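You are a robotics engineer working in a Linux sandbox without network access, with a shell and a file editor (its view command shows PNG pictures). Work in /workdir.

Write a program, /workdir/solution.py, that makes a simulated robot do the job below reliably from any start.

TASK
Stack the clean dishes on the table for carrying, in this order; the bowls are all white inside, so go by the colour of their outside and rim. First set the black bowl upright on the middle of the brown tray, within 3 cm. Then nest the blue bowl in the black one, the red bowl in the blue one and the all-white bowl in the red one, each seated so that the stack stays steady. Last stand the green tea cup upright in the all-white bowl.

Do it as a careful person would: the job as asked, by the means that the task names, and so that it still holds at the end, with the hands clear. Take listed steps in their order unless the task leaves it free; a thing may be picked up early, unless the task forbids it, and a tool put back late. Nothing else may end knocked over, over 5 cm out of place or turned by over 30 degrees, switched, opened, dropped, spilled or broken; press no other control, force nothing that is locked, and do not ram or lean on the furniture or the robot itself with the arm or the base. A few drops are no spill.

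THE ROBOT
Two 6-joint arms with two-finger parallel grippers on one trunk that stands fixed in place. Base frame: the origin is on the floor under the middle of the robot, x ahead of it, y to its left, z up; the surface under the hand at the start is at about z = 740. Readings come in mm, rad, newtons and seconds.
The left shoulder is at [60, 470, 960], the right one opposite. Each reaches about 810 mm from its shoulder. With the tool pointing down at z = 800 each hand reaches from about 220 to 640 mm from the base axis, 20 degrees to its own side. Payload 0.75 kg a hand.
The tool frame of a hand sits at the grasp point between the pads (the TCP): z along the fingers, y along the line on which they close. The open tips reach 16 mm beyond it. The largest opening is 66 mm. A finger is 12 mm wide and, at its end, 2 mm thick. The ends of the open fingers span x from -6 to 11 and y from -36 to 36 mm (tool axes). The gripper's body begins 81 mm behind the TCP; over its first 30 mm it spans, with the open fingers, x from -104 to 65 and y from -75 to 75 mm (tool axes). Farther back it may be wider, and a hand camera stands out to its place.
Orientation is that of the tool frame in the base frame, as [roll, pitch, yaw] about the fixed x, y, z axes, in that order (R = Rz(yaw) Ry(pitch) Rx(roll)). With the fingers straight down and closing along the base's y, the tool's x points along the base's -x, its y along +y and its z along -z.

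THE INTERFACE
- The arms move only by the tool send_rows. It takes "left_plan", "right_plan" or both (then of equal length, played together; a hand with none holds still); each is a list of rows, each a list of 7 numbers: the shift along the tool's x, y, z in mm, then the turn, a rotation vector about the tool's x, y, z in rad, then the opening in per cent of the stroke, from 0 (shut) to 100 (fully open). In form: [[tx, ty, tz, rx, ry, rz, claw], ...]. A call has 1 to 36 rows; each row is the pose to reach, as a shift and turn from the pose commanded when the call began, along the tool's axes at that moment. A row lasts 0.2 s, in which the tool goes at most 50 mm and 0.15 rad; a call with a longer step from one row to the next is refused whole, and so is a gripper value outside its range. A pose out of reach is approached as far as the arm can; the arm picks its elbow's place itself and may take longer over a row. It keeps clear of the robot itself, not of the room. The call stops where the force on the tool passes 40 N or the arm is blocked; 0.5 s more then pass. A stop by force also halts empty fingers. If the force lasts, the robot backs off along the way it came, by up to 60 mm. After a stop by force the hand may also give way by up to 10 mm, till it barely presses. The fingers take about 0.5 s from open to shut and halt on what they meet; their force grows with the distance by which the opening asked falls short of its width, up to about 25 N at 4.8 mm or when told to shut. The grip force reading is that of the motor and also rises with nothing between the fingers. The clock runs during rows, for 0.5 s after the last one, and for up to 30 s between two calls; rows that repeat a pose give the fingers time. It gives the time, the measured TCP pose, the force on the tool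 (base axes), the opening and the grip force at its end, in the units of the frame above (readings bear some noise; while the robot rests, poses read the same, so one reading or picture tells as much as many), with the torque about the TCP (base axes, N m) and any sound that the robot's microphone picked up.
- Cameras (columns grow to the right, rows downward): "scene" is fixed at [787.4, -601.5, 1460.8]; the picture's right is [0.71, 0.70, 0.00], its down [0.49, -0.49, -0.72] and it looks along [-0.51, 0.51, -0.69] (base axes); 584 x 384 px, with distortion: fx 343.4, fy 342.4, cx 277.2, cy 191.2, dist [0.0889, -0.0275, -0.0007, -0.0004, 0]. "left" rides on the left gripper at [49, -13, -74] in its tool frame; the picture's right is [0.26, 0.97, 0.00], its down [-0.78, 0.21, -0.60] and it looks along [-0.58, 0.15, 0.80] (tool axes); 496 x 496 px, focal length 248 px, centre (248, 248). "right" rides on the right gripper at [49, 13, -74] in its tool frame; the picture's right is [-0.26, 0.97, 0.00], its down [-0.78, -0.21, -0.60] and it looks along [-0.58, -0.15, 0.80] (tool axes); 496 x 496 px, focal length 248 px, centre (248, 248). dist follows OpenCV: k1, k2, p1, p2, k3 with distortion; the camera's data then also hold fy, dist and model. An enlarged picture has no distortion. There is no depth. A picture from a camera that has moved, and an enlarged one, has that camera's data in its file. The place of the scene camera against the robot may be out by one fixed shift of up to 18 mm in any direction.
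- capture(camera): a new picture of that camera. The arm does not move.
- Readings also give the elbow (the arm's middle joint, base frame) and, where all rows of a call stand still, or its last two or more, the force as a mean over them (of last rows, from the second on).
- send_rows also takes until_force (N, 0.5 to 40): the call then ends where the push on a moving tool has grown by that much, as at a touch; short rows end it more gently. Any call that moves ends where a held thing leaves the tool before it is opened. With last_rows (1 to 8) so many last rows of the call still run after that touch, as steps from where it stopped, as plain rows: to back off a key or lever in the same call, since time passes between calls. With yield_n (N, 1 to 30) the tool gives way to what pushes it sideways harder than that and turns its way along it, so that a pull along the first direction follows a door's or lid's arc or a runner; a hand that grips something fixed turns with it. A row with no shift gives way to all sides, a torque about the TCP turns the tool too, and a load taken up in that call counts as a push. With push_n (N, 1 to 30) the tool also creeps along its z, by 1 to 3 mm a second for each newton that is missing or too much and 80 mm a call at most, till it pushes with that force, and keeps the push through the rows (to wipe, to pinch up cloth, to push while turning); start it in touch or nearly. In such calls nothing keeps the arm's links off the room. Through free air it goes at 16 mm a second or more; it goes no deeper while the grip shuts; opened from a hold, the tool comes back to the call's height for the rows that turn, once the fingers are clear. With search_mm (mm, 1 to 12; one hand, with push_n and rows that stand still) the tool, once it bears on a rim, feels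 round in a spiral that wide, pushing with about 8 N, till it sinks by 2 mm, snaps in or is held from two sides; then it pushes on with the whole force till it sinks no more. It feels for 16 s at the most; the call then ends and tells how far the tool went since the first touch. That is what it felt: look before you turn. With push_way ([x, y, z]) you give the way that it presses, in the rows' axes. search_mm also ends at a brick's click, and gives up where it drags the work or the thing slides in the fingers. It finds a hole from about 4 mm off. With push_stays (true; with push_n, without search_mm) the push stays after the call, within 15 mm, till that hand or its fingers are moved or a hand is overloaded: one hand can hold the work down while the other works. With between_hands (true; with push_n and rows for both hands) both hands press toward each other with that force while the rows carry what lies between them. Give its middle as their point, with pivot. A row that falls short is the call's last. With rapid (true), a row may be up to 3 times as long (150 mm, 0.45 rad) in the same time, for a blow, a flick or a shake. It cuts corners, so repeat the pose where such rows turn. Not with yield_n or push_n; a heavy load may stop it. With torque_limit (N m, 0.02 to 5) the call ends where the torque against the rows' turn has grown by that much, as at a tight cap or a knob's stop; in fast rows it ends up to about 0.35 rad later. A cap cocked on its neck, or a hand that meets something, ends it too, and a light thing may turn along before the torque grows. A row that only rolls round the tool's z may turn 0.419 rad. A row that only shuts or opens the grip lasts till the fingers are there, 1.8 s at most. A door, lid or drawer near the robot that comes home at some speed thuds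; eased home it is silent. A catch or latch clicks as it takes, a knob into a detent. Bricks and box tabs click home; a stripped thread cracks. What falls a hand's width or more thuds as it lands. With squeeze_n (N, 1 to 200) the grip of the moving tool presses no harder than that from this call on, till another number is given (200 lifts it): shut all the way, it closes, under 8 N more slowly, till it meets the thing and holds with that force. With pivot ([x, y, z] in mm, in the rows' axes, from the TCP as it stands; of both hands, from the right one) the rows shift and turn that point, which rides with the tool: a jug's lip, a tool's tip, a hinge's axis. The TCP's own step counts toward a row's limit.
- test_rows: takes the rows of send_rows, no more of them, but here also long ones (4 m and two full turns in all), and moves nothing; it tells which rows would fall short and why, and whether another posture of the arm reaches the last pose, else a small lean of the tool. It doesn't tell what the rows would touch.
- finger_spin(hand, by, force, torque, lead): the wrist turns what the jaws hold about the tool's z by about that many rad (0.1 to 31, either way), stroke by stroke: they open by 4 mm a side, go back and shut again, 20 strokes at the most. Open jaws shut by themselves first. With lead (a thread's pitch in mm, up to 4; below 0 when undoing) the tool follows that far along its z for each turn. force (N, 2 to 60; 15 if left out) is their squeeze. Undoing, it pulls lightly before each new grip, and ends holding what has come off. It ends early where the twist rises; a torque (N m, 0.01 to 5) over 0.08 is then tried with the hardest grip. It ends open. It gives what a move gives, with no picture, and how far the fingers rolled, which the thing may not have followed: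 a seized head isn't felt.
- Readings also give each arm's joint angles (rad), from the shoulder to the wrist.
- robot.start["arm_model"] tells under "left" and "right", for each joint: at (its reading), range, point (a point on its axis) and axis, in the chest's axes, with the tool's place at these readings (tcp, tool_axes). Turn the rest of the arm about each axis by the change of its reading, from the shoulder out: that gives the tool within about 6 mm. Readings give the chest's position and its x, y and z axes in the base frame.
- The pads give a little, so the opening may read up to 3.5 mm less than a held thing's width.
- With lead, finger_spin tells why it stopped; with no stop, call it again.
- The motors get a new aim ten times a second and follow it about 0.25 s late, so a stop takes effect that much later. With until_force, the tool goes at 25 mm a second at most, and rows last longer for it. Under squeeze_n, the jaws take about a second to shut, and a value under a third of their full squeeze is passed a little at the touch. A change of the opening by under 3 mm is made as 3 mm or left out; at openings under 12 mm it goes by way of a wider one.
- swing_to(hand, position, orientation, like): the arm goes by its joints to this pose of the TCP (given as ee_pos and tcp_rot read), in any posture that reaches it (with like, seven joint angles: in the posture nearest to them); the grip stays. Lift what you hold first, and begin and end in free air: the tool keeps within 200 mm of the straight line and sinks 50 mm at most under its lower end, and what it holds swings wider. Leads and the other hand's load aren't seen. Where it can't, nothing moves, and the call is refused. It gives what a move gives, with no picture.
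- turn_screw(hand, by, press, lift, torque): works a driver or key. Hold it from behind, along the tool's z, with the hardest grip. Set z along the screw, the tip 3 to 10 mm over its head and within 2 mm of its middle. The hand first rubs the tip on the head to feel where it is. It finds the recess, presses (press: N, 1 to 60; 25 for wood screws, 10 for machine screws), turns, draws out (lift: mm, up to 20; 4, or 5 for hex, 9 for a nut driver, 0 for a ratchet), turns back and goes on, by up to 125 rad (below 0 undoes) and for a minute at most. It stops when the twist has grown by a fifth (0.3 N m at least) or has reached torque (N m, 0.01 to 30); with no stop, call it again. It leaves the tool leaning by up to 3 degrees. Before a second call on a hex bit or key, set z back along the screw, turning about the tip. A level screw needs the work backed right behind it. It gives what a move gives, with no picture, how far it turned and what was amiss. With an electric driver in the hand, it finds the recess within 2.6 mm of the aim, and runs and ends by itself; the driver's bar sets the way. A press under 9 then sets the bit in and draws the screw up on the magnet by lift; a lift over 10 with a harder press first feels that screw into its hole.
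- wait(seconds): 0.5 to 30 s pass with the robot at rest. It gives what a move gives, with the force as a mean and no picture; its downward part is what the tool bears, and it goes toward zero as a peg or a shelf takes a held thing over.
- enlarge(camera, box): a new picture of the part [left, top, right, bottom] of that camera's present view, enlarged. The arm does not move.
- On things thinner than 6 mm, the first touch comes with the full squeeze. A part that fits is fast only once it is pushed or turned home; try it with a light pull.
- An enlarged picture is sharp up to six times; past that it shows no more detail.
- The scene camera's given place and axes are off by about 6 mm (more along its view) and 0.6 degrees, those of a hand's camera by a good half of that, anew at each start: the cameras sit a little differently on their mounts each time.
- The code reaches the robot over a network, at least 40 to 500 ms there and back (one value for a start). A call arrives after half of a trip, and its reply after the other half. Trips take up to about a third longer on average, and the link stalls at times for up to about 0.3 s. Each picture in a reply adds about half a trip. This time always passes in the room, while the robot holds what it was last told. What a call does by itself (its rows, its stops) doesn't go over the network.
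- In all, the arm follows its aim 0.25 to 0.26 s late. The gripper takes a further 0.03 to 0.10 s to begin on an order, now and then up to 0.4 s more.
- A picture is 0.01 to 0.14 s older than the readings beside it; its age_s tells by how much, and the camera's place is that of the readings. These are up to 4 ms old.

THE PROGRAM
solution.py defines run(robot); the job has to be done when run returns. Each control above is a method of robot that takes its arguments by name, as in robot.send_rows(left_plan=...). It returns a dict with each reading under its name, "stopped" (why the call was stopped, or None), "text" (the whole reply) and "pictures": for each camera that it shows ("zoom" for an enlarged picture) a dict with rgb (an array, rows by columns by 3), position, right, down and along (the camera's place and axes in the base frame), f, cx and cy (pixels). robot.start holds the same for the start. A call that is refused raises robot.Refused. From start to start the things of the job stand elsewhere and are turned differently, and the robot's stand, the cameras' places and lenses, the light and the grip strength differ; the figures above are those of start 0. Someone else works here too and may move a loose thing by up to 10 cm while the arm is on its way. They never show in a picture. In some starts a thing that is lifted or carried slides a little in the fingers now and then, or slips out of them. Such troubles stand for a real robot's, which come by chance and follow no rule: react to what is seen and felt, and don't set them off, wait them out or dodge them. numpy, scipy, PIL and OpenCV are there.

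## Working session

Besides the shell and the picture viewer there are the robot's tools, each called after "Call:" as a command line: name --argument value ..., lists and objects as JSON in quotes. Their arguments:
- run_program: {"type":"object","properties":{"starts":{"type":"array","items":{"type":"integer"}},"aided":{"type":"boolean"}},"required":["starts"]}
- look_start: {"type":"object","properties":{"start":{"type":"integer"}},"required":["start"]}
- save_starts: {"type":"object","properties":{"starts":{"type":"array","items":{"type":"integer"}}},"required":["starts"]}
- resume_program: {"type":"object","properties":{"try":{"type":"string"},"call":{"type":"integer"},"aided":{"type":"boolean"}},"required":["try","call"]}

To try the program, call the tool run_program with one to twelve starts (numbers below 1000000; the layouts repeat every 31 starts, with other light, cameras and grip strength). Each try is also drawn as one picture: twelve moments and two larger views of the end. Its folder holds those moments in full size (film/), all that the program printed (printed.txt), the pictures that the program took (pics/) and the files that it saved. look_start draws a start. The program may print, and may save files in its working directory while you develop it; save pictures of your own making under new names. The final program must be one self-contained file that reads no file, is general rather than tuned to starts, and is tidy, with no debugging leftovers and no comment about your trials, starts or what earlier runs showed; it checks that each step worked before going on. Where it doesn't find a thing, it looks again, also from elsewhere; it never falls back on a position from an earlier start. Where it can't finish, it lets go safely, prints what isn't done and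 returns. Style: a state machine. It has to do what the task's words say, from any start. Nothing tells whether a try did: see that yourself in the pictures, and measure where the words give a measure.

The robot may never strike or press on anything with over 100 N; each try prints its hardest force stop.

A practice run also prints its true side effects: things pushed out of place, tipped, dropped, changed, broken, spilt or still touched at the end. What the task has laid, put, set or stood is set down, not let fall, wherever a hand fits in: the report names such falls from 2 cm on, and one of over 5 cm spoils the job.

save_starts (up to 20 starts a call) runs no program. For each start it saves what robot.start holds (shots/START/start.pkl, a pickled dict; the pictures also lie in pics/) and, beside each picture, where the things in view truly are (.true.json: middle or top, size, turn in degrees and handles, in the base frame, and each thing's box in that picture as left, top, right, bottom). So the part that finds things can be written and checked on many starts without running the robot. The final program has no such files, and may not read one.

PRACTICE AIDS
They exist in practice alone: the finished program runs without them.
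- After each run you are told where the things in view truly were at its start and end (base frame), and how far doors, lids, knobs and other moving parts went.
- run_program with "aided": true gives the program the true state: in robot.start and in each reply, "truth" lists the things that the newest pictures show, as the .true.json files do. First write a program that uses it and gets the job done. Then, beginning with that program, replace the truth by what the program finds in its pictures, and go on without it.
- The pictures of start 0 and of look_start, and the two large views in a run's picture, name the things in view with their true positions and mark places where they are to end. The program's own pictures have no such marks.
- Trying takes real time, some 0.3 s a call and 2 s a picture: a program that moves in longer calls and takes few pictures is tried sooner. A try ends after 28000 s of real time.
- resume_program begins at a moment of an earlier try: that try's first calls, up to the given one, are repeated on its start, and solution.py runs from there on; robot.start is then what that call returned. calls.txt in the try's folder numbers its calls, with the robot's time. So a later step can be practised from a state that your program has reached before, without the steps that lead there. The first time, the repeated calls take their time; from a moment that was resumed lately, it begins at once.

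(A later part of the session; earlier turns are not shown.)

Call:
run_program --starts '[82,114,84,85,86,87,88,89,90,91,92,113]' --aided true

```text
start 82: the program ran to its end; ended at 535 s after 279 calls; force stops 2, the hardest at 40 N; side effects: bowl tipped; guest tray was pushed out of place; bowl is still touched; picture: runs/047_start82/film.png
truly, at the start (base frame, mm): rice bowl middle [319.0, 333.0, 771.0], turned 92.0 degrees; guest room tray middle [371.0, 85.0, 750.0], turned -86.0 degrees; rice bowl middle [284.0, -173.0, 771.0], turned -152.0 degrees; rice bowl middle [559.0, 333.0, 771.0], turned 147.0 degrees; rice bowl middle [518.0, -189.0, 771.0], turned 92.0 degrees; tea cup middle [572.0, 95.0, 778.0], turned -88.0 degrees
truly, at the end (base frame, mm): rice bowl middle [237.0, -209.0, 782.0], turned -19.0 degrees; guest room tray middle [284.0, -119.0, 750.0], turned -86.0 degrees; rice bowl middle [-3.0, 320.0, 863.0], turned -73.0 degrees; rice bowl middle [559.0, 333.0, 771.0], turned 147.0 degrees; rice bowl middle [518.0, -189.0, 771.0], turned 92.0 degrees; tea cup middle [572.0, 95.0, 778.0], turned -88.0 degrees
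MISHAP blue 0.95
setback @74 blue: a move was stopped (practice mishap)
setback @125 blue: the stack isn't where it was seen
setback @141 blue: the stack isn't where it was seen
setback @151 blue: the stack isn't where it was seen
setback @158 blue: the stack isn't where it was seen
setback @163 blue: a move was stopped (stopped in row 5 (left hand): the held thing left the tool; the commanded pose is now the measured one)
setback @198 blue: the stack isn't where it was seen
setback @217 blue: a move was stopped (out of reach)
setback @218 blue: a move was stopped (the other arm is in the way)
setback @219 blue: a move was stopped (the other arm is in the way)
setback @220 blue: a move was stopped (the other arm is in the way)
setback @221 blue: a move was stopped (the other arm is in the way)
setback @222 blue: a move was stopped (the other arm is in the way)
setback @223 blue: a move was stopped (the other arm is in the way)
setback @224 blue: a move was stopped (the other arm is in the way)
setback @225 blue: a move was stopped (the other arm is in the way)
setback @245 blue: a move was stopped (stopped in row 9 (left hand): the force on the tool passed its limit at 40 N (the readings are from after the stop); the commanded
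setback @246 blue: a move was stopped (the other arm is in the way)
setback @247 blue: a move was stopped (the other arm is in the way)
setback @248 blue: a move was stopped (the other arm is in the way)
setback @249 blue: a move was stopped (the other arm is in the way)
setback @250 blue: a move was stopped (the other arm is in the way)
setback @251 blue: a move was stopped (the other arm is in the way)
setback @252 blue: a move was stopped (the other arm is in the way)
setback @253 blue: a move was stopped (the other arm is in the way)
setback @258 blue: a move was stopped (stopped in row 3 (left hand): the force on the tool passed its limit at 40 N (the readings are from after the stop); the commanded
setback @271 blue: the blue bowl isn't to be seen over the stack
setback @278 blue: a move was stopped (stopped in row 4 (left hand): the held thing left the tool; the commanded pose is now the measured one)
Not done, as the blue bowl isn't to be seen over the stack: blue bowl, red bowl, all-white bowl, green tea cup not stacked.

start 114: the program ran to its end; ended at 468 s after 263 calls; force stops 0; side effects: none; picture: runs/047_start114/film.png
truly, at the start (base frame, mm): rice bowl middle [363.0, 301.0, 771.0], turned 176.0 degrees; guest room tray middle [407.0, 0.0, 750.0], turned -90.0 degrees; rice bowl middle [362.0, -282.0, 771.0], turned 177.0 degrees; rice bowl middle [530.0, 253.0, 771.0], turned -22.0 degrees; rice bowl middle [520.0, -274.0, 771.0], turned -160.0 degrees; tea cup middle [570.0, 0.0, 778.0], turned 167.0 degrees
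truly, at the end (base frame, mm): rice bowl middle [411.0, 2.0, 775.0], turned 84.0 degrees; guest room tray middle [407.0, 0.0, 750.0], turned -90.0 degrees; rice bowl middle [411.0, 2.0, 796.0], turned -110.0 degrees; rice bowl middle [411.0, 2.0, 809.0], turned -110.0 degrees; rice bowl middle [411.0, 2.0, 823.0], turned -146.0 degrees; tea cup middle [409.0, 1.0, 841.0], turned 119.0 degrees
MISHAP red 0.66
setback @106 red: a move was stopped (practice mishap)
MISHAP white 0.72
setback @182 white: a move was stopped (practice mishap)
Done: the four bowls are nested on the tray and the cup stands in the top one.

start 84: the program ran to its end; ended at 591 s after 405 calls; force stops 0; side effects: none; picture: runs/047_start84/film.png
truly, at the start (base frame, mm): rice bowl middle [344.0, 250.0, 771.0], turned -163.0 degrees; guest room tray middle [350.0, -11.0, 750.0], turned -90.0 degrees; rice bowl middle [343.0, -313.0, 771.0], turned 11.0 degrees; rice bowl middle [548.0, 145.0, 771.0], turned 93.0 degrees; rice bowl middle [540.0, -209.0, 771.0], turned -11.0 degrees; tea cup middle [574.0, -52.0, 778.0], turned 142.0 degrees; drink can middle [670.0, 150.0, 801.0], turned -60.0 degrees
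truly, at the end (base frame, mm): rice bowl middle [353.0, -14.0, 775.0], turned 105.0 degrees; guest room tray middle [347.0, -11.0, 750.0], turned -90.0 degrees; rice bowl middle [353.0, -14.0, 788.0], turned 105.0 degrees; rice bowl middle [353.0, -14.0, 801.0], turned 69.0 degrees; rice bowl middle [353.0, -14.0, 815.0], turned -3.0 degrees; tea cup middle [353.0, -14.0, 833.0], turned -145.0 degrees
setback @134 white: the fingers don't get round the all-white bowl's rim
MISHAP white 0.77
setback @159 white: a move was stopped (practice mishap)
MISHAP green 0.59
setback @218 green: a move was stopped (practice mishap)
setback @244 green: the green tea cup doesn't lie as it seemed to
setback @254 green: the green tea cup doesn't lie as it seemed to
setback @276 green: the fingers don't get round the green tea cup's rim
setback @306 green: a move was stopped (stopped in row 6 (right hand): the held thing left the tool; the commanded pose is now the measured one)
setback @322 green: the green tea cup can't go straight to its place
Done: the four bowls are nested on the tray and the cup stands in the top one.

start 85: the program ran to its end; ended at 427 s after 312 calls; force stops 0; side effects: none; picture: runs/047_start85/film.png
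truly, at the start (base frame, mm): rice bowl middle [275.0, 306.0, 771.0], turned 161.0 degrees; guest room tray middle [299.0, 50.0, 750.0], turned -90.0 degrees; rice bowl middle [296.0, -211.0, 771.0], turned 177.0 degrees; rice bowl middle [516.0, 299.0, 771.0], turned 113.0 degrees; rice bowl middle [506.0, -180.0, 771.0], turned 172.0 degrees; tea cup middle [623.0, 64.0, 778.0], turned -75.0 degrees; drink can middle [670.0, 250.0, 801.0], turned -60.0 degrees
truly, at the end (base frame, mm): rice bowl middle [296.0, 45.0, 775.0], turned -137.0 degrees; guest room tray middle [299.0, 49.0, 750.0], turned -90.0 degrees; rice bowl middle [297.0, 45.0, 796.0], turned -82.0 degrees; rice bowl middle [296.0, 45.0, 810.0], turned 26.0 degrees; rice bowl middle [296.0, 45.0, 823.0], turned -82.0 degrees; tea cup middle [296.0, 43.0, 841.0], turned -151.0 degrees
setback @36 black: the black bowl is off the tray's middle
setback @71 blue: the blue bowl isn't where it was seen
setback @90 blue: the fingers don't get round the blue bowl's rim
MISHAP blue 0.37
setback @118 blue: a move was stopped (practice mishap)
MISHAP white 0.99
setback @226 white: a move was stopped (practice mishap)
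Done: the four bowls are nested on the tray and the cup stands in the top one.

start 86: the program ran to its end; ended at 454 s after 291 calls; force stops 0; side effects: none; picture: runs/047_start86/film.png
truly, at the start (base frame, mm): rice bowl middle [301.0, 361.0, 771.0], turned 49.0 degrees; guest room tray middle [344.0, 72.0, 750.0], turned -180.0 degrees; rice bowl middle [336.0, -128.0, 771.0], turned 96.0 degrees; rice bowl middle [540.0, 371.0, 771.0], turned 79.0 degrees; rice bowl middle [595.0, -109.0, 771.0], turned 68.0 degrees; tea cup middle [584.0, 154.0, 778.0], turned 131.0 degrees
truly, at the end (base frame, mm): rice bowl middle [341.0, 63.0, 775.0], turned -45.0 degrees; guest room tray middle [341.0, 73.0, 750.0], turned 180.0 degrees; rice bowl middle [341.0, 63.0, 796.0], turned -104.0 degrees; rice bowl middle [341.0, 63.0, 809.0], turned -32.0 degrees; rice bowl middle [341.0, 63.0, 822.0], turned 76.0 degrees; tea cup middle [341.0, 62.0, 840.0], turned 79.0 degrees
MISHAP blue 0.91
setback @68 blue: a move was stopped (practice mishap)
setback @83 blue: the blue bowl can't go straight to its place
MISHAP white 0.62
setback @207 white: a move was stopped (practice mishap)
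Done: the four bowls are nested on the tray and the cup stands in the top one.

start 87: the program ran to its end; ended at 735 s after 366 calls; force stops 0; side effects: none; picture: runs/047_start87/film.png
truly, at the start (base frame, mm): rice bowl middle [313.0, 231.0, 771.0], turned 78.0 degrees; guest room tray middle [295.0, -40.0, 750.0], turned 88.0 degrees; rice bowl middle [284.0, -338.0, 771.0], turned -60.0 degrees; rice bowl middle [530.0, 189.0, 771.0], turned -116.0 degrees; rice bowl middle [499.0, -210.0, 771.0], turned 81.0 degrees; tea cup middle [654.0, -105.0, 778.0], turned 114.0 degrees; drink can middle [670.0, 150.0, 801.0], turned -60.0 degrees
truly, at the end (base frame, mm): rice bowl middle [307.0, -33.0, 775.0], turned 107.0 degrees; guest room tray middle [295.0, -42.0, 750.0], turned 88.0 degrees; rice bowl middle [307.0, -33.0, 788.0], turned 107.0 degrees; rice bowl middle [307.0, -33.0, 806.0], turned -115.0 degrees; rice bowl middle [307.0, -33.0, 826.0], turned 145.0 degrees; tea cup middle [306.0, -32.0, 844.0], turned -112.0 degrees
setback @66 blue: the fingers don't get round the blue bowl's rim
MISHAP blue 0.64
setback @92 blue: a move was stopped (practice mishap)
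MISHAP green 0.89
setback @265 green: a move was stopped (practice mishap)
setback @278 green: the green tea cup can't go straight to its place
Done: the four bowls are nested on the tray and the cup stands in the top one.

start 88: the program ran to its end; ended at 549 s after 318 calls; force stops 0; side effects: none; picture: runs/047_start88/film.png
truly, at the start (base frame, mm): rice bowl middle [324.0, 100.0, 771.0], turned 0.0 degrees; guest room tray middle [317.0, -141.0, 750.0], turned -90.0 degrees; rice bowl middle [303.0, -431.0, 771.0], turned 159.0 degrees; rice bowl middle [601.0, 108.0, 771.0], turned 0.0 degrees; rice bowl middle [565.0, -446.0, 771.0], turned 92.0 degrees; tea cup middle [673.0, -186.0, 778.0], turned 117.0 degrees; drink can middle [720.0, 0.0, 801.0], turned -60.0 degrees
truly, at the end (base frame, mm): rice bowl middle [318.0, -140.0, 775.0], turned 91.0 degrees; guest room tray middle [316.0, -141.0, 750.0], turned -90.0 degrees; rice bowl middle [318.0, -140.0, 796.0], turned 75.0 degrees; rice bowl middle [318.0, -140.0, 816.0], turned -42.0 degrees; rice bowl middle [318.0, -140.0, 837.0], turned 112.0 degrees; tea cup middle [316.0, -141.0, 855.0], turned -73.0 degrees
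setback @13 black: the fingers don't get round the black bowl's rim
MISHAP white 0.76
setback @161 white: a move was stopped (practice mishap)
MISHAP green 0.82
setback @221 green: a move was stopped (practice mishap)
setback @239 green: the green tea cup can't go straight to its place
Done: the four bowls are nested on the tray and the cup stands in the top one.

start 89: the program ran to its end; ended at 454 s after 271 calls; force stops 0; side effects: none; picture: runs/047_start89/film.png
truly, at the start (base frame, mm): rice bowl middle [324.0, 195.0, 771.0], turned -76.0 degrees; guest room tray middle [320.0, -52.0, 750.0], turned -98.0 degrees; rice bowl middle [334.0, -368.0, 771.0], turned 6.0 degrees; rice bowl middle [521.0, 103.0, 771.0], turned 97.0 degrees; rice bowl middle [519.0, -319.0, 771.0], turned 161.0 degrees; tea cup middle [560.0, -147.0, 778.0], turned 12.0 degrees; drink can middle [720.0, 100.0, 801.0], turned -60.0 degrees
truly, at the end (base frame, mm): rice bowl middle [329.0, -49.0, 775.0], turned 166.0 degrees; guest room tray middle [320.0, -52.0, 750.0], turned -98.0 degrees; rice bowl middle [329.0, -49.0, 788.0], turned 130.0 degrees; rice bowl middle [329.0, -49.0, 801.0], turned 58.0 degrees; rice bowl middle [330.0, -49.0, 822.0], turned 178.0 degrees; tea cup middle [330.0, -48.0, 840.0], turned 35.0 degrees
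MISHAP blue 0.36
setback @67 blue: a move was stopped (practice mishap)
setback @85 blue: the fingers don't get round the blue bowl's rim
MISHAP white 0.5
setback @187 white: a move was stopped (practice mishap)
Done: the four bowls are nested on the tray and the cup stands in the top one.

start 90: the program ran to its end; ended at 471 s after 322 calls; force stops 0; side effects: none; picture: runs/047_start90/film.png
truly, at the start (base frame, mm): rice bowl middle [310.0, 406.0, 771.0], turned -56.0 degrees; guest room tray middle [374.0, 150.0, 750.0], turned 11.0 degrees; rice bowl middle [380.0, -151.0, 771.0], turned 6.0 degrees; rice bowl middle [540.0, 444.0, 771.0], turned -68.0 degrees; rice bowl middle [600.0, -74.0, 771.0], turned -75.0 degrees; tea cup middle [675.0, 224.0, 778.0], turned 38.0 degrees
truly, at the end (base frame, mm): rice bowl middle [380.0, 145.0, 775.0], turned 104.0 degrees; guest room tray middle [374.0, 149.0, 750.0], turned 11.0 degrees; rice bowl middle [380.0, 145.0, 788.0], turned -4.0 degrees; rice bowl middle [381.0, 144.0, 809.0], turned -63.0 degrees; rice bowl middle [381.0, 145.0, 823.0], turned -27.0 degrees; tea cup middle [381.0, 143.0, 841.0], turned 43.0 degrees
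MISHAP red 0.37
setback @112 red: a move was stopped (practice mishap)
MISHAP green 0.51
setback @217 green: a move was stopped (practice mishap)
setback @237 green: the green tea cup can't go straight to its place
Done: the four bowls are nested on the tray and the cup stands in the top one.

start 91: the program ran to its end; ended at 523 s after 334 calls; force stops 0; side effects: none; picture: runs/047_start91/film.png
truly, at the start (base frame, mm): rice bowl middle [256.0, 313.0, 771.0], turned 3.0 degrees; guest room tray middle [393.0, 32.0, 750.0], turned -18.0 degrees; rice bowl middle [256.0, -203.0, 771.0], turned -23.0 degrees; rice bowl middle [486.0, 322.0, 771.0], turned -40.0 degrees; rice bowl middle [541.0, -243.0, 771.0], turned 7.0 degrees; tea cup middle [639.0, 117.0, 778.0], turned -164.0 degrees; drink can middle [670.0, 250.0, 801.0], turned -60.0 degrees
truly, at the end (base frame, mm): rice bowl middle [388.0, 22.0, 775.0], turned -164.0 degrees; guest room tray middle [396.0, 31.0, 750.0], turned -19.0 degrees; rice bowl middle [388.0, 22.0, 788.0], turned -56.0 degrees; rice bowl middle [388.0, 22.0, 801.0], turned -128.0 degrees; rice bowl middle [388.0, 22.0, 815.0], turned 88.0 degrees; tea cup middle [388.0, 24.0, 833.0], turned -61.0 degrees
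MISHAP black 0.59
setback @21 black: a move was stopped (practice mishap)
setback @88 blue: a move was stopped (stopped in row 15 (right hand): the held thing left the tool; the commanded pose is now the measured one)
MISHAP green 0.7
setback @238 green: a move was stopped (practice mishap)
setback @252 green: the green tea cup can't go straight to its place
Done: the four bowls are nested on the tray and the cup stands in the top one.

start 92: the program ran to its end; ended at 844 s after 600 calls; force stops 0; side effects: none; picture: runs/047_start92/film.png
truly, at the start (base frame, mm): rice bowl middle [280.0, 196.0, 771.0], turned 108.0 degrees; guest room tray middle [327.0, -45.0, 750.0], turned -90.0 degrees; rice bowl middle [311.0, -328.0, 771.0], turned -157.0 degrees; rice bowl middle [497.0, 185.0, 771.0], turned -172.0 degrees; rice bowl middle [618.0, -324.0, 771.0], turned 171.0 degrees; tea cup middle [616.0, -82.0, 778.0], turned -167.0 degrees
truly, at the end (base frame, mm): rice bowl middle [316.0, -40.0, 775.0], turned 170.0 degrees; guest room tray middle [328.0, -44.0, 750.0], turned -90.0 degrees; rice bowl middle [316.0, -40.0, 788.0], turned 62.0 degrees; rice bowl middle [316.0, -40.0, 801.0], turned 170.0 degrees; rice bowl middle [316.0, -40.0, 823.0], turned -102.0 degrees; tea cup middle [315.0, -39.0, 841.0], turned -76.0 degrees
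MISHAP blue 0.3
setback @69 blue: a move was stopped (practice mishap)
MISHAP red 0.94
setback @132 red: a move was stopped (practice mishap)
setback @257 green: the stack is off the tray's middle
setback @261 green: the green tea cup can't go straight to its place
setback @287 green: the stack is off the tray's middle
setback @292 white: the all-white bowl can't go straight to its place
setback @320 white: the stack is off the tray's middle
setback @328 red: the red bowl can't go straight to its place
setback @361 red: the stack is off the tray's middle
setback @370 blue: the blue bowl can't go straight to its place
setback @402 blue: the stack is off the tray's middle
Done: the four bowls are nested on the tray and the cup stands in the top one.

start 113: the program ran to its end; ended at 525 s after 355 calls; force stops 0; side effects: none; picture: runs/047_start113/film.png
truly, at the start (base frame, mm): rice bowl middle [319.0, 333.0, 771.0], turned 92.0 degrees; guest room tray middle [371.0, 85.0, 750.0], turned -86.0 degrees; rice bowl middle [284.0, -173.0, 771.0], turned -152.0 degrees; rice bowl middle [559.0, 333.0, 771.0], turned 147.0 degrees; rice bowl middle [518.0, -189.0, 771.0], turned 92.0 degrees; tea cup middle [572.0, 95.0, 778.0], turned -88.0 degrees
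truly, at the end (base frame, mm): rice bowl middle [373.0, 79.0, 775.0], turned -35.0 degrees; guest room tray middle [370.0, 81.0, 750.0], turned -86.0 degrees; rice bowl middle [373.0, 79.0, 788.0], turned 109.0 degrees; rice bowl middle [373.0, 79.0, 802.0], turned 73.0 degrees; rice bowl middle [373.0, 79.0, 815.0], turned 145.0 degrees; tea cup middle [371.0, 78.0, 833.0], turned -168.0 degrees
MISHAP black 0.3
setback @20 black: a move was stopped (practice mishap)
MISHAP blue 0.92
setback @90 blue: a move was stopped (practice mishap)
setback @135 blue: the stack isn't to be seen
Done: the four bowls are nested on the tray and the cup stands in the top one.
```

```bash
cd /workdir; ls runs | tail -20; cat runs/047_start82/trace.txt | head -150; cat runs/047_start82/printed.txt | tail -30
```

```text
046_start55
046_start56
046_start57
046_start58
046_start59
046_start60
046_start61
046_start83
047_start113
047_start114
047_start82
047_start84
047_start85
047_start86
047_start87
047_start88
047_start89
047_start90
047_start91
047_start92
offsets [array([ 1.4, -1.4,  1.3]), array([ 7.4,  3.3, -4.4])]
SURVEY #0 t0
   #4 find_dishes red [545. 316. 803.] d[ -4.  -1. -13.] n0.5 s1.00  TRUE [559 333 771]t0y147
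   #5 find_dishes black [306. 318. 806.] d[ -7.  -1. -10.] n0.7 s0.97  TRUE [319 333 771]t0y92
   #6 find_dishes white [ 501. -204.  808.] d[-3. -6. -8.] n0.5 s0.89  TRUE [ 518 -189  771]t0y92
   #7 find_dishes blue [ 269. -185.  811.] d[-2. -3. -5.] n0.8 s0.94  TRUE [ 284 -173  771]t0y-152
   #8 find_dishes green [556.  78. 818.] d[ -4.  -4. -12.] n0.3 s0.97  TRUE [572  95 778]t0y-88
CHOOSE #9 t10
    black left az 238/126 f1 p0.00 c0.7 tray [355.1  69.2 760. ] cans [] shift [ 0.   0.  -5.2]
REACH #9 t10
   #11 reach black [298. 332. 790.] d[ -8.  14. -11.] n3.0 s0.89  TRUE [319 333 771]t0y92
RECONSIDER #11 t21
STRADDLE #11 t21
   #13 straddle black [306. 338. 794.] d[5. 3. 3.] n2.4 s0.79 togo [-4.8  6.  28.4] TRUE [319 333 771]t0y92
   #15 straddle black [309. 339. 795.] d[2. 1. 1.] n2.3 s0.74 togo [-2.9 -0.2 -2.3] TRUE [319 333 771]t0y92
   #17 straddle black [308. 340. 795.] d[-0.  1. -0.] n2.3 s0.76 togo [-3.9 -1.4 -2.2] TRUE [319 333 771]t0y92
   #19 straddle black [308. 339. 795.] d[-0. -1. -0.] n2.4 s0.75 togo [ 0.9 -1.3  2. ] TRUE [319 333 771]t0y92
   #21 straddle black [308. 339. 795.] d[-0. -0.  0.] n2.4 s0.73 togo [2.1 0.2 0.9] TRUE [319 333 771]t0y92
PINCH #21 t36
   F [-4.5  5.8  3.9] gap 5.6 z 802.4
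LIFT #22 t39
   #24 held_rim black [309. 337. 805.] d[  4.  -1. -10.] n6.3 s0.68  TRUE [319 330 782]t4y88
CARRY #24 t41
   #26 held_rim black [356.  90. 846.] d[-0.  0.  0.] n2.4 s0.72  TRUE [351  85 815]t2y-24
AIM #26 t50
   #29 carried_rim black [336.  68. 845.] d[-17.   0.  -1.] n1.8 s0.77  TRUE [351  84 816]t2y-25
LOWER #29 t50
   #31 carried_rim black [351.  67. 830.] d[-3. -2. -3.] n0.2 s0.86  TRUE [367  83 801]t1y-25
   #33 carried_rim black [353.  67. 815.] d[-4. -1. -3.] n0.3 s0.90  TRUE [369  83 786]t1y-25
SET_DOWN #33 t59
   #41 carried_rim black [354.  65. 805.] d[-4. -2.  0.] n6.3 s0.83  TRUE [372  78 777]t6y-26
   F [-0.1  1.3 -1.4] gap 5.4 z 811.9
RELEASE #41 t71
SURVEY #45 t84
   #47 find_dishes red [545. 316. 798.] d[ -7.  -1. -18.] n0.4 s1.00  TRUE [559 333 771]t0y147
   #48 find_dishes white [ 501. -205.  802.] d[ -6.  -9. -14.] n0.5 s0.89  TRUE [ 518 -189  771]t0y92
   #49 find_dishes black [358.  59. 804.] d[ -5.  -3. -11.] n1.0 s0.95  TRUE [374  74 775]t0y-26
   #50 find_dishes blue [ 269. -185.  805.] d[ -5.  -5. -10.] n0.8 s0.94  TRUE [ 284 -173  771]t0y-152
   #51 find_dishes green [556.  78. 813.] d[ -6.  -6. -17.] n0.4 s0.97  TRUE [572  95 778]t0y-88
CHOOSE #52 t84
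    black left az 238/126 f1 p0.00 c0.7 tray [358.6  64.3 760. ] cans [] shift [ 0.   0.  -5.2]
SURVEY #52 t84
   #54 find_dishes red [545. 316. 798.] d[ -7.  -1. -18.] n0.5 s1.00  TRUE [559 333 771]t0y147
   #55 find_dishes white [ 501. -205.  802.] d[ -6.  -9. -14.] n0.5 s0.89  TRUE [ 518 -189  771]t0y92
   #57 find_dishes blue [ 269. -185.  805.] d[ -5.  -6. -10.] n0.8 s0.94  TRUE [ 284 -173  771]t0y-152
   #58 find_dishes green [556.  78. 813.] d[ -6.  -6. -17.] n0.4 s0.97  TRUE [572  95 778]t0y-88
   #60 stack_fault black [359.  60. 806.] d[1. 1. 1.] n1.0 s0.90  TRUE [374  74 775]t0y-26
CHOOSE #60 t84
    blue right az -66/-119 f1 p0.00 c0.2 tray [358.6  64.3 760. ] cans [] shift [ 0.   0.  -5.2]
WATCH #60 t84
   #63 find_stack black [368.  67. 809.] d[ 1. -1. -1.] n4.7 s0.97  TRUE [374  74 775]t0y-26
REACH #63 t104
   #65 reach blue [ 281. -175.  800.] d[13. 11. -5.] n0.2 s0.85  TRUE [ 284 -173  771]t0y-152
RECONSIDER #65 t110
STRADDLE #65 t110
   #67 straddle blue [ 282. -172.  799.] d[ 2.  4. -1.] n0.7 s0.76 togo [-1.9  5.8 32.9] TRUE [ 284 -173  771]t0y-152
   #69 straddle blue [ 282. -171.  799.] d[-0.  1.  0.] n0.7 s0.76 togo [-1.9 -0.3  0.8] TRUE [ 284 -173  771]t0y-152
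PINCH #69 t116
   F [-8.3 -6.2  6.1] gap 3.4 z 804.0
LIFT #70 t120
   #72 held_rim blue [ 283. -171.  819.] d[ 4.  1. -1.] n3.4 s0.63  TRUE [ 284 -173  790]t3y-157
CARRY #72 t122
   MISHAP blue 0.9508805274265792 [369.9  58.8 902.9]
   SETBACK a move was stopped (practice mishap)
RECOVER #74 t131
SURVEY #76 t136
   #80 find_dishes red [545. 316. 798.] d[ -7.  -1. -18.] n0.4 s1.00  TRUE [559 333 771]t0y147
   #81 find_dishes white [ 501. -205.  802.] d[ -6.  -9. -14.] n0.5 s0.89  TRUE [ 518 -189  771]t0y92
   #82 find_dishes blue [308. -46. 817.] d[11. -2.  2.] n22.2 s0.97  TRUE [324 -24 781]t22y158
   #84 find_dishes blue [307. -47. 816.] d[-11.  54.   0.] n22.1 s0.85  TRUE [324 -24 781]t22y158
   #87 find_dishes green [556.  78. 813.] d[ -6.  -6. -17.] n0.5 s0.97  TRUE [572  95 778]t0y-88
   #89 stack_fault black NONE  TRUE [358  52 782]t52y-23
SEARCH #89 t146
   #91 lying blue at [359.  60. 821.] ['[309. -46. 818.] n[-14. -35.  93.] s0.95'] 0.6s TRUE [324 -24 781]t22y158
CHOOSE #91 t146
    blue left az 116/126 f-1 p0.00 c0.8 tray [358.6  64.3 760. ] cans [] shift [ 0.   0.  -5.2]
WATCH #91 t146
REACH #91 t146
   #93 reach blue [307. -33. 802.] d[ -2.  12. -16.] n19.6 s0.91  TRUE [324 -24 781]t22y158
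RECONSIDER #93 t166
STRADDLE #93 t166
   #95 straddle blue [318. -30. 806.] d[11.  4.  4.] n19.4 s0.74 togo [-15.6  -3.8  20.3] TRUE [324 -24 781]t22y158
   #97 straddle blue [317. -31. 806.] d[-0. -1.  0.] n19.4 s0.65 togo [ 0.9 -2.9 25.7] TRUE [324 -24 781]t22y158
   #99 straddle blue [319. -30. 807.] d[2. 1. 1.] n19.4 s0.57 togo [-0.1  0.2  4.2] TRUE [324 -24 781]t22y158
   #101 straddle blue [320. -31. 807.] d[ 1. -0.  0.] n19.6 s0.52 togo [-1.3 -0.2 -0. ] TRUE [324 -24 781]t22y158
PINCH #101 t179
   F [ 1.6 -4.3  4.5] gap 3.4 z 824.1
LIFT #102 t182
   #104 held_rim blue [325. -26. 845.] d[6. 4. 1.] n18.6 s0.62  TRUE [329 -21 821]t21y166
CARRY #104 t185
   #106 held_rim blue [367.  64. 907.] d[ 0. -0. -0.] n2.5 s0.66  TRUE [365  61 877]t2y175 [360  58 782]t52y-22
AIM #106 t190
STEP_ASIDE #106 t190
WATCH #107 t195
   #110 find_stack black NONE  TRUE [360  58 782]t52y-22
   #113 find_stack black NONE  TRUE [360  58 782]t52y-22
   #116 find_stack black NONE  TRUE [360  58 782]t52y-22
   #119 find_stack black NONE  TRUE [360  58 782]t52y-22
   #122 find_stack black [352.  38. 802.] d[ 1.  1. -4.] n10.1 s1.00  TRUE [360  58 782]t52y-22
CARRY #122 t218
   #124 held_rim blue [359.  44. 894.] d[ 0.  0. -0.] n0.8 s0.68  TRUE [359  41 865]t4y176 [338   7 782]t52y-36
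AIM #124 t224
   SETBACK the stack isn't where it was seen
STEP_ASIDE #125 t224
WATCH #126 t229
   #129 find_stack black NONE  TRUE [338   7 782]t52y-36
   #132 find_stack black NONE  TRUE [338   7 782]t52y-36
   #135 find_stack black NONE  TRUE [338   7 782]t52y-36
   #138 find_stack black [326. -11. 802.] d[ 1.  1. -3.] n2.9 s0.97  TRUE [338   7 782]t52y-36
CARRY #138 t247
   #140 held_rim blue [330.  -5. 901.] d[0. 0. 0.] n0.4 s0.69  TRUE [330  -9 873]t4y176 [316 -40 782]t52y-27
AIM #140 t253
   SETBACK the stack isn't where it was seen
STEP_ASIDE #141 t253
WATCH #142 t259
   #145 find_stack black NONE  TRUE [315 -40 782]t52y-27
   #148 find_stack black [305. -60. 801.] d[ 1.  1. -3.] n10.2 s1.00  TRUE [315 -40 782]t52y-27
CARRY #148 t266
   #150 held_rim blue [313. -55. 892.] d[  1.  -3. -10.] n4.5 s0.63  TRUE [311 -60 865]t1y175 [290 -96 782]t52y-27
AIM #150 t272
   SETBACK the stack isn't where it was seen
STEP_ASIDE #151 t272
WATCH #152 t278
   #155 find_stack black [ 280. -114.  803.] d[ 1.  2. -3.] n10.2 s1.00  TRUE [290 -96 782]t52y-27
CARRY #155 t280
   #157 held_rim blue [ 289. -112.  893.] d[ 0.  0. -6.] n4.2 s0.65  TRUE [ 290 -115  868]t5y176 [ 265 -144  782]t52y-29
AIM #157 t286
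   SETBACK the stack isn't where it was seen
STEP_ASIDE #158 t286
WATCH #159 t292
   #162 find_stack black [ 255. -164.  802.] d[ 1.  2. -3.] n9.4 s1.00  TRUE [ 265 -144  782]t52y-29
CARRY #162 t294
   !! stopped 163 stopped in row 5 (left hand): the held thing left the tool; the commanded pose is now the measured one | 
   SETBACK a move was stopped (stopped in row 5 (left hand): the held thing left the tool; the commanded pose is now the measured one)
RECOVER #163 t298
SURVEY #165 t303
   #169 find_dishes red [545. 316. 797.] d[ -4.  -1. -18.] n0.6 s1.00  TRUE [559 333 771]t0y147
   #170 find_dishes white [ 501. -205.  802.] d[ -6.  -9. -14.] n0.5 s0.89  TRUE [ 518 -189  771]t0y92
   #171 find_dishes blue [272.  33. 807.] d[-6. -5. -9.] n1.0 s0.96  TRUE [287  47 775]t0y163
   #172 find_dishes green [556.  78. 813.] d[ -6.  -6. -16.] n0.5 s0.97  TRUE [572  95 778]t0y-88
   #174 stack_fault black NONE  TRUE [ 265 -144  782]t52y-29
CHOOSE #174 t313
    blue left az 56/107 f-1 p0.00 c0.6 tray [293.  -71.5 760. ] cans [] shift [ 0.   0.  -5.2]
WATCH #174 t313
   #177 find_stack black NONE  TRUE [ 265 -144  782]t52y-29
   #180 find_stack black NONE  TRUE [ 265 -144  782]t52y-29
   #183 find_stack black NONE  TRUE [ 265 -144  782]t52y-29
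   #186 find_stack black [ 255. -165.  802.] d[ 1.  1. -4.] n4.1 s0.99  TRUE [ 265 -144  782]t52y-29
REACH #186 t339
   #188 reach blue [285.  37. 814.] d[12.  4.  7.] n4.1 s0.92  TRUE [287  47 775]t0y163
MISHAP blue 0.95
setback @74 blue: a move was stopped (practice mishap)
setback @125 blue: the stack isn't where it was seen
setback @141 blue: the stack isn't where it was seen
setback @151 blue: the stack isn't where it was seen
setback @158 blue: the stack isn't where it was seen
setback @163 blue: a move was stopped (stopped in row 5 (left hand): the held thing left the tool; the commanded pose is now the measured one)
setback @198 blue: the stack isn't where it was seen
setback @217 blue: a move was stopped (out of reach)
setback @218 blue: a move was stopped (the other arm is in the way)
setback @219 blue: a move was stopped (the other arm is in the way)
setback @220 blue: a move was stopped (the other arm is in the way)
setback @221 blue: a move was stopped (the other arm is in the way)
setback @222 blue: a move was stopped (the other arm is in the way)
setback @223 blue: a move was stopped (the other arm is in the way)
setback @224 blue: a move was stopped (the other arm is in the way)
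setback @225 blue: a move was stopped (the other arm is in the way)
setback @245 blue: a move was stopped (stopped in row 9 (left hand): the force on the tool passed its limit at 40 N (the readings are from after the stop); the commanded
setback @246 blue: a move was stopped (the other arm is in the way)
setback @247 blue: a move was stopped (the other arm is in the way)
setback @248 blue: a move was stopped (the other arm is in the way)
setback @249 blue: a move was stopped (the other arm is in the way)
setback @250 blue: a move was stopped (the other arm is in the way)
setback @251 blue: a move was stopped (the other arm is in the way)
setback @252 blue: a move was stopped (the other arm is in the way)
setback @253 blue: a move was stopped (the other arm is in the way)
setback @258 blue: a move was stopped (stopped in row 3 (left hand): the force on the tool passed its limit at 40 N (the readings are from after the stop); the commanded
setback @271 blue: the blue bowl isn't to be seen over the stack
setback @278 blue: a move was stopped (stopped in row 4 (left hand): the held thing left the tool; the commanded pose is now the measured one)
Not done, as the blue bowl isn't to be seen over the stack: blue bowl, red bowl, all-white bowl, green tea cup not stacked.
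```

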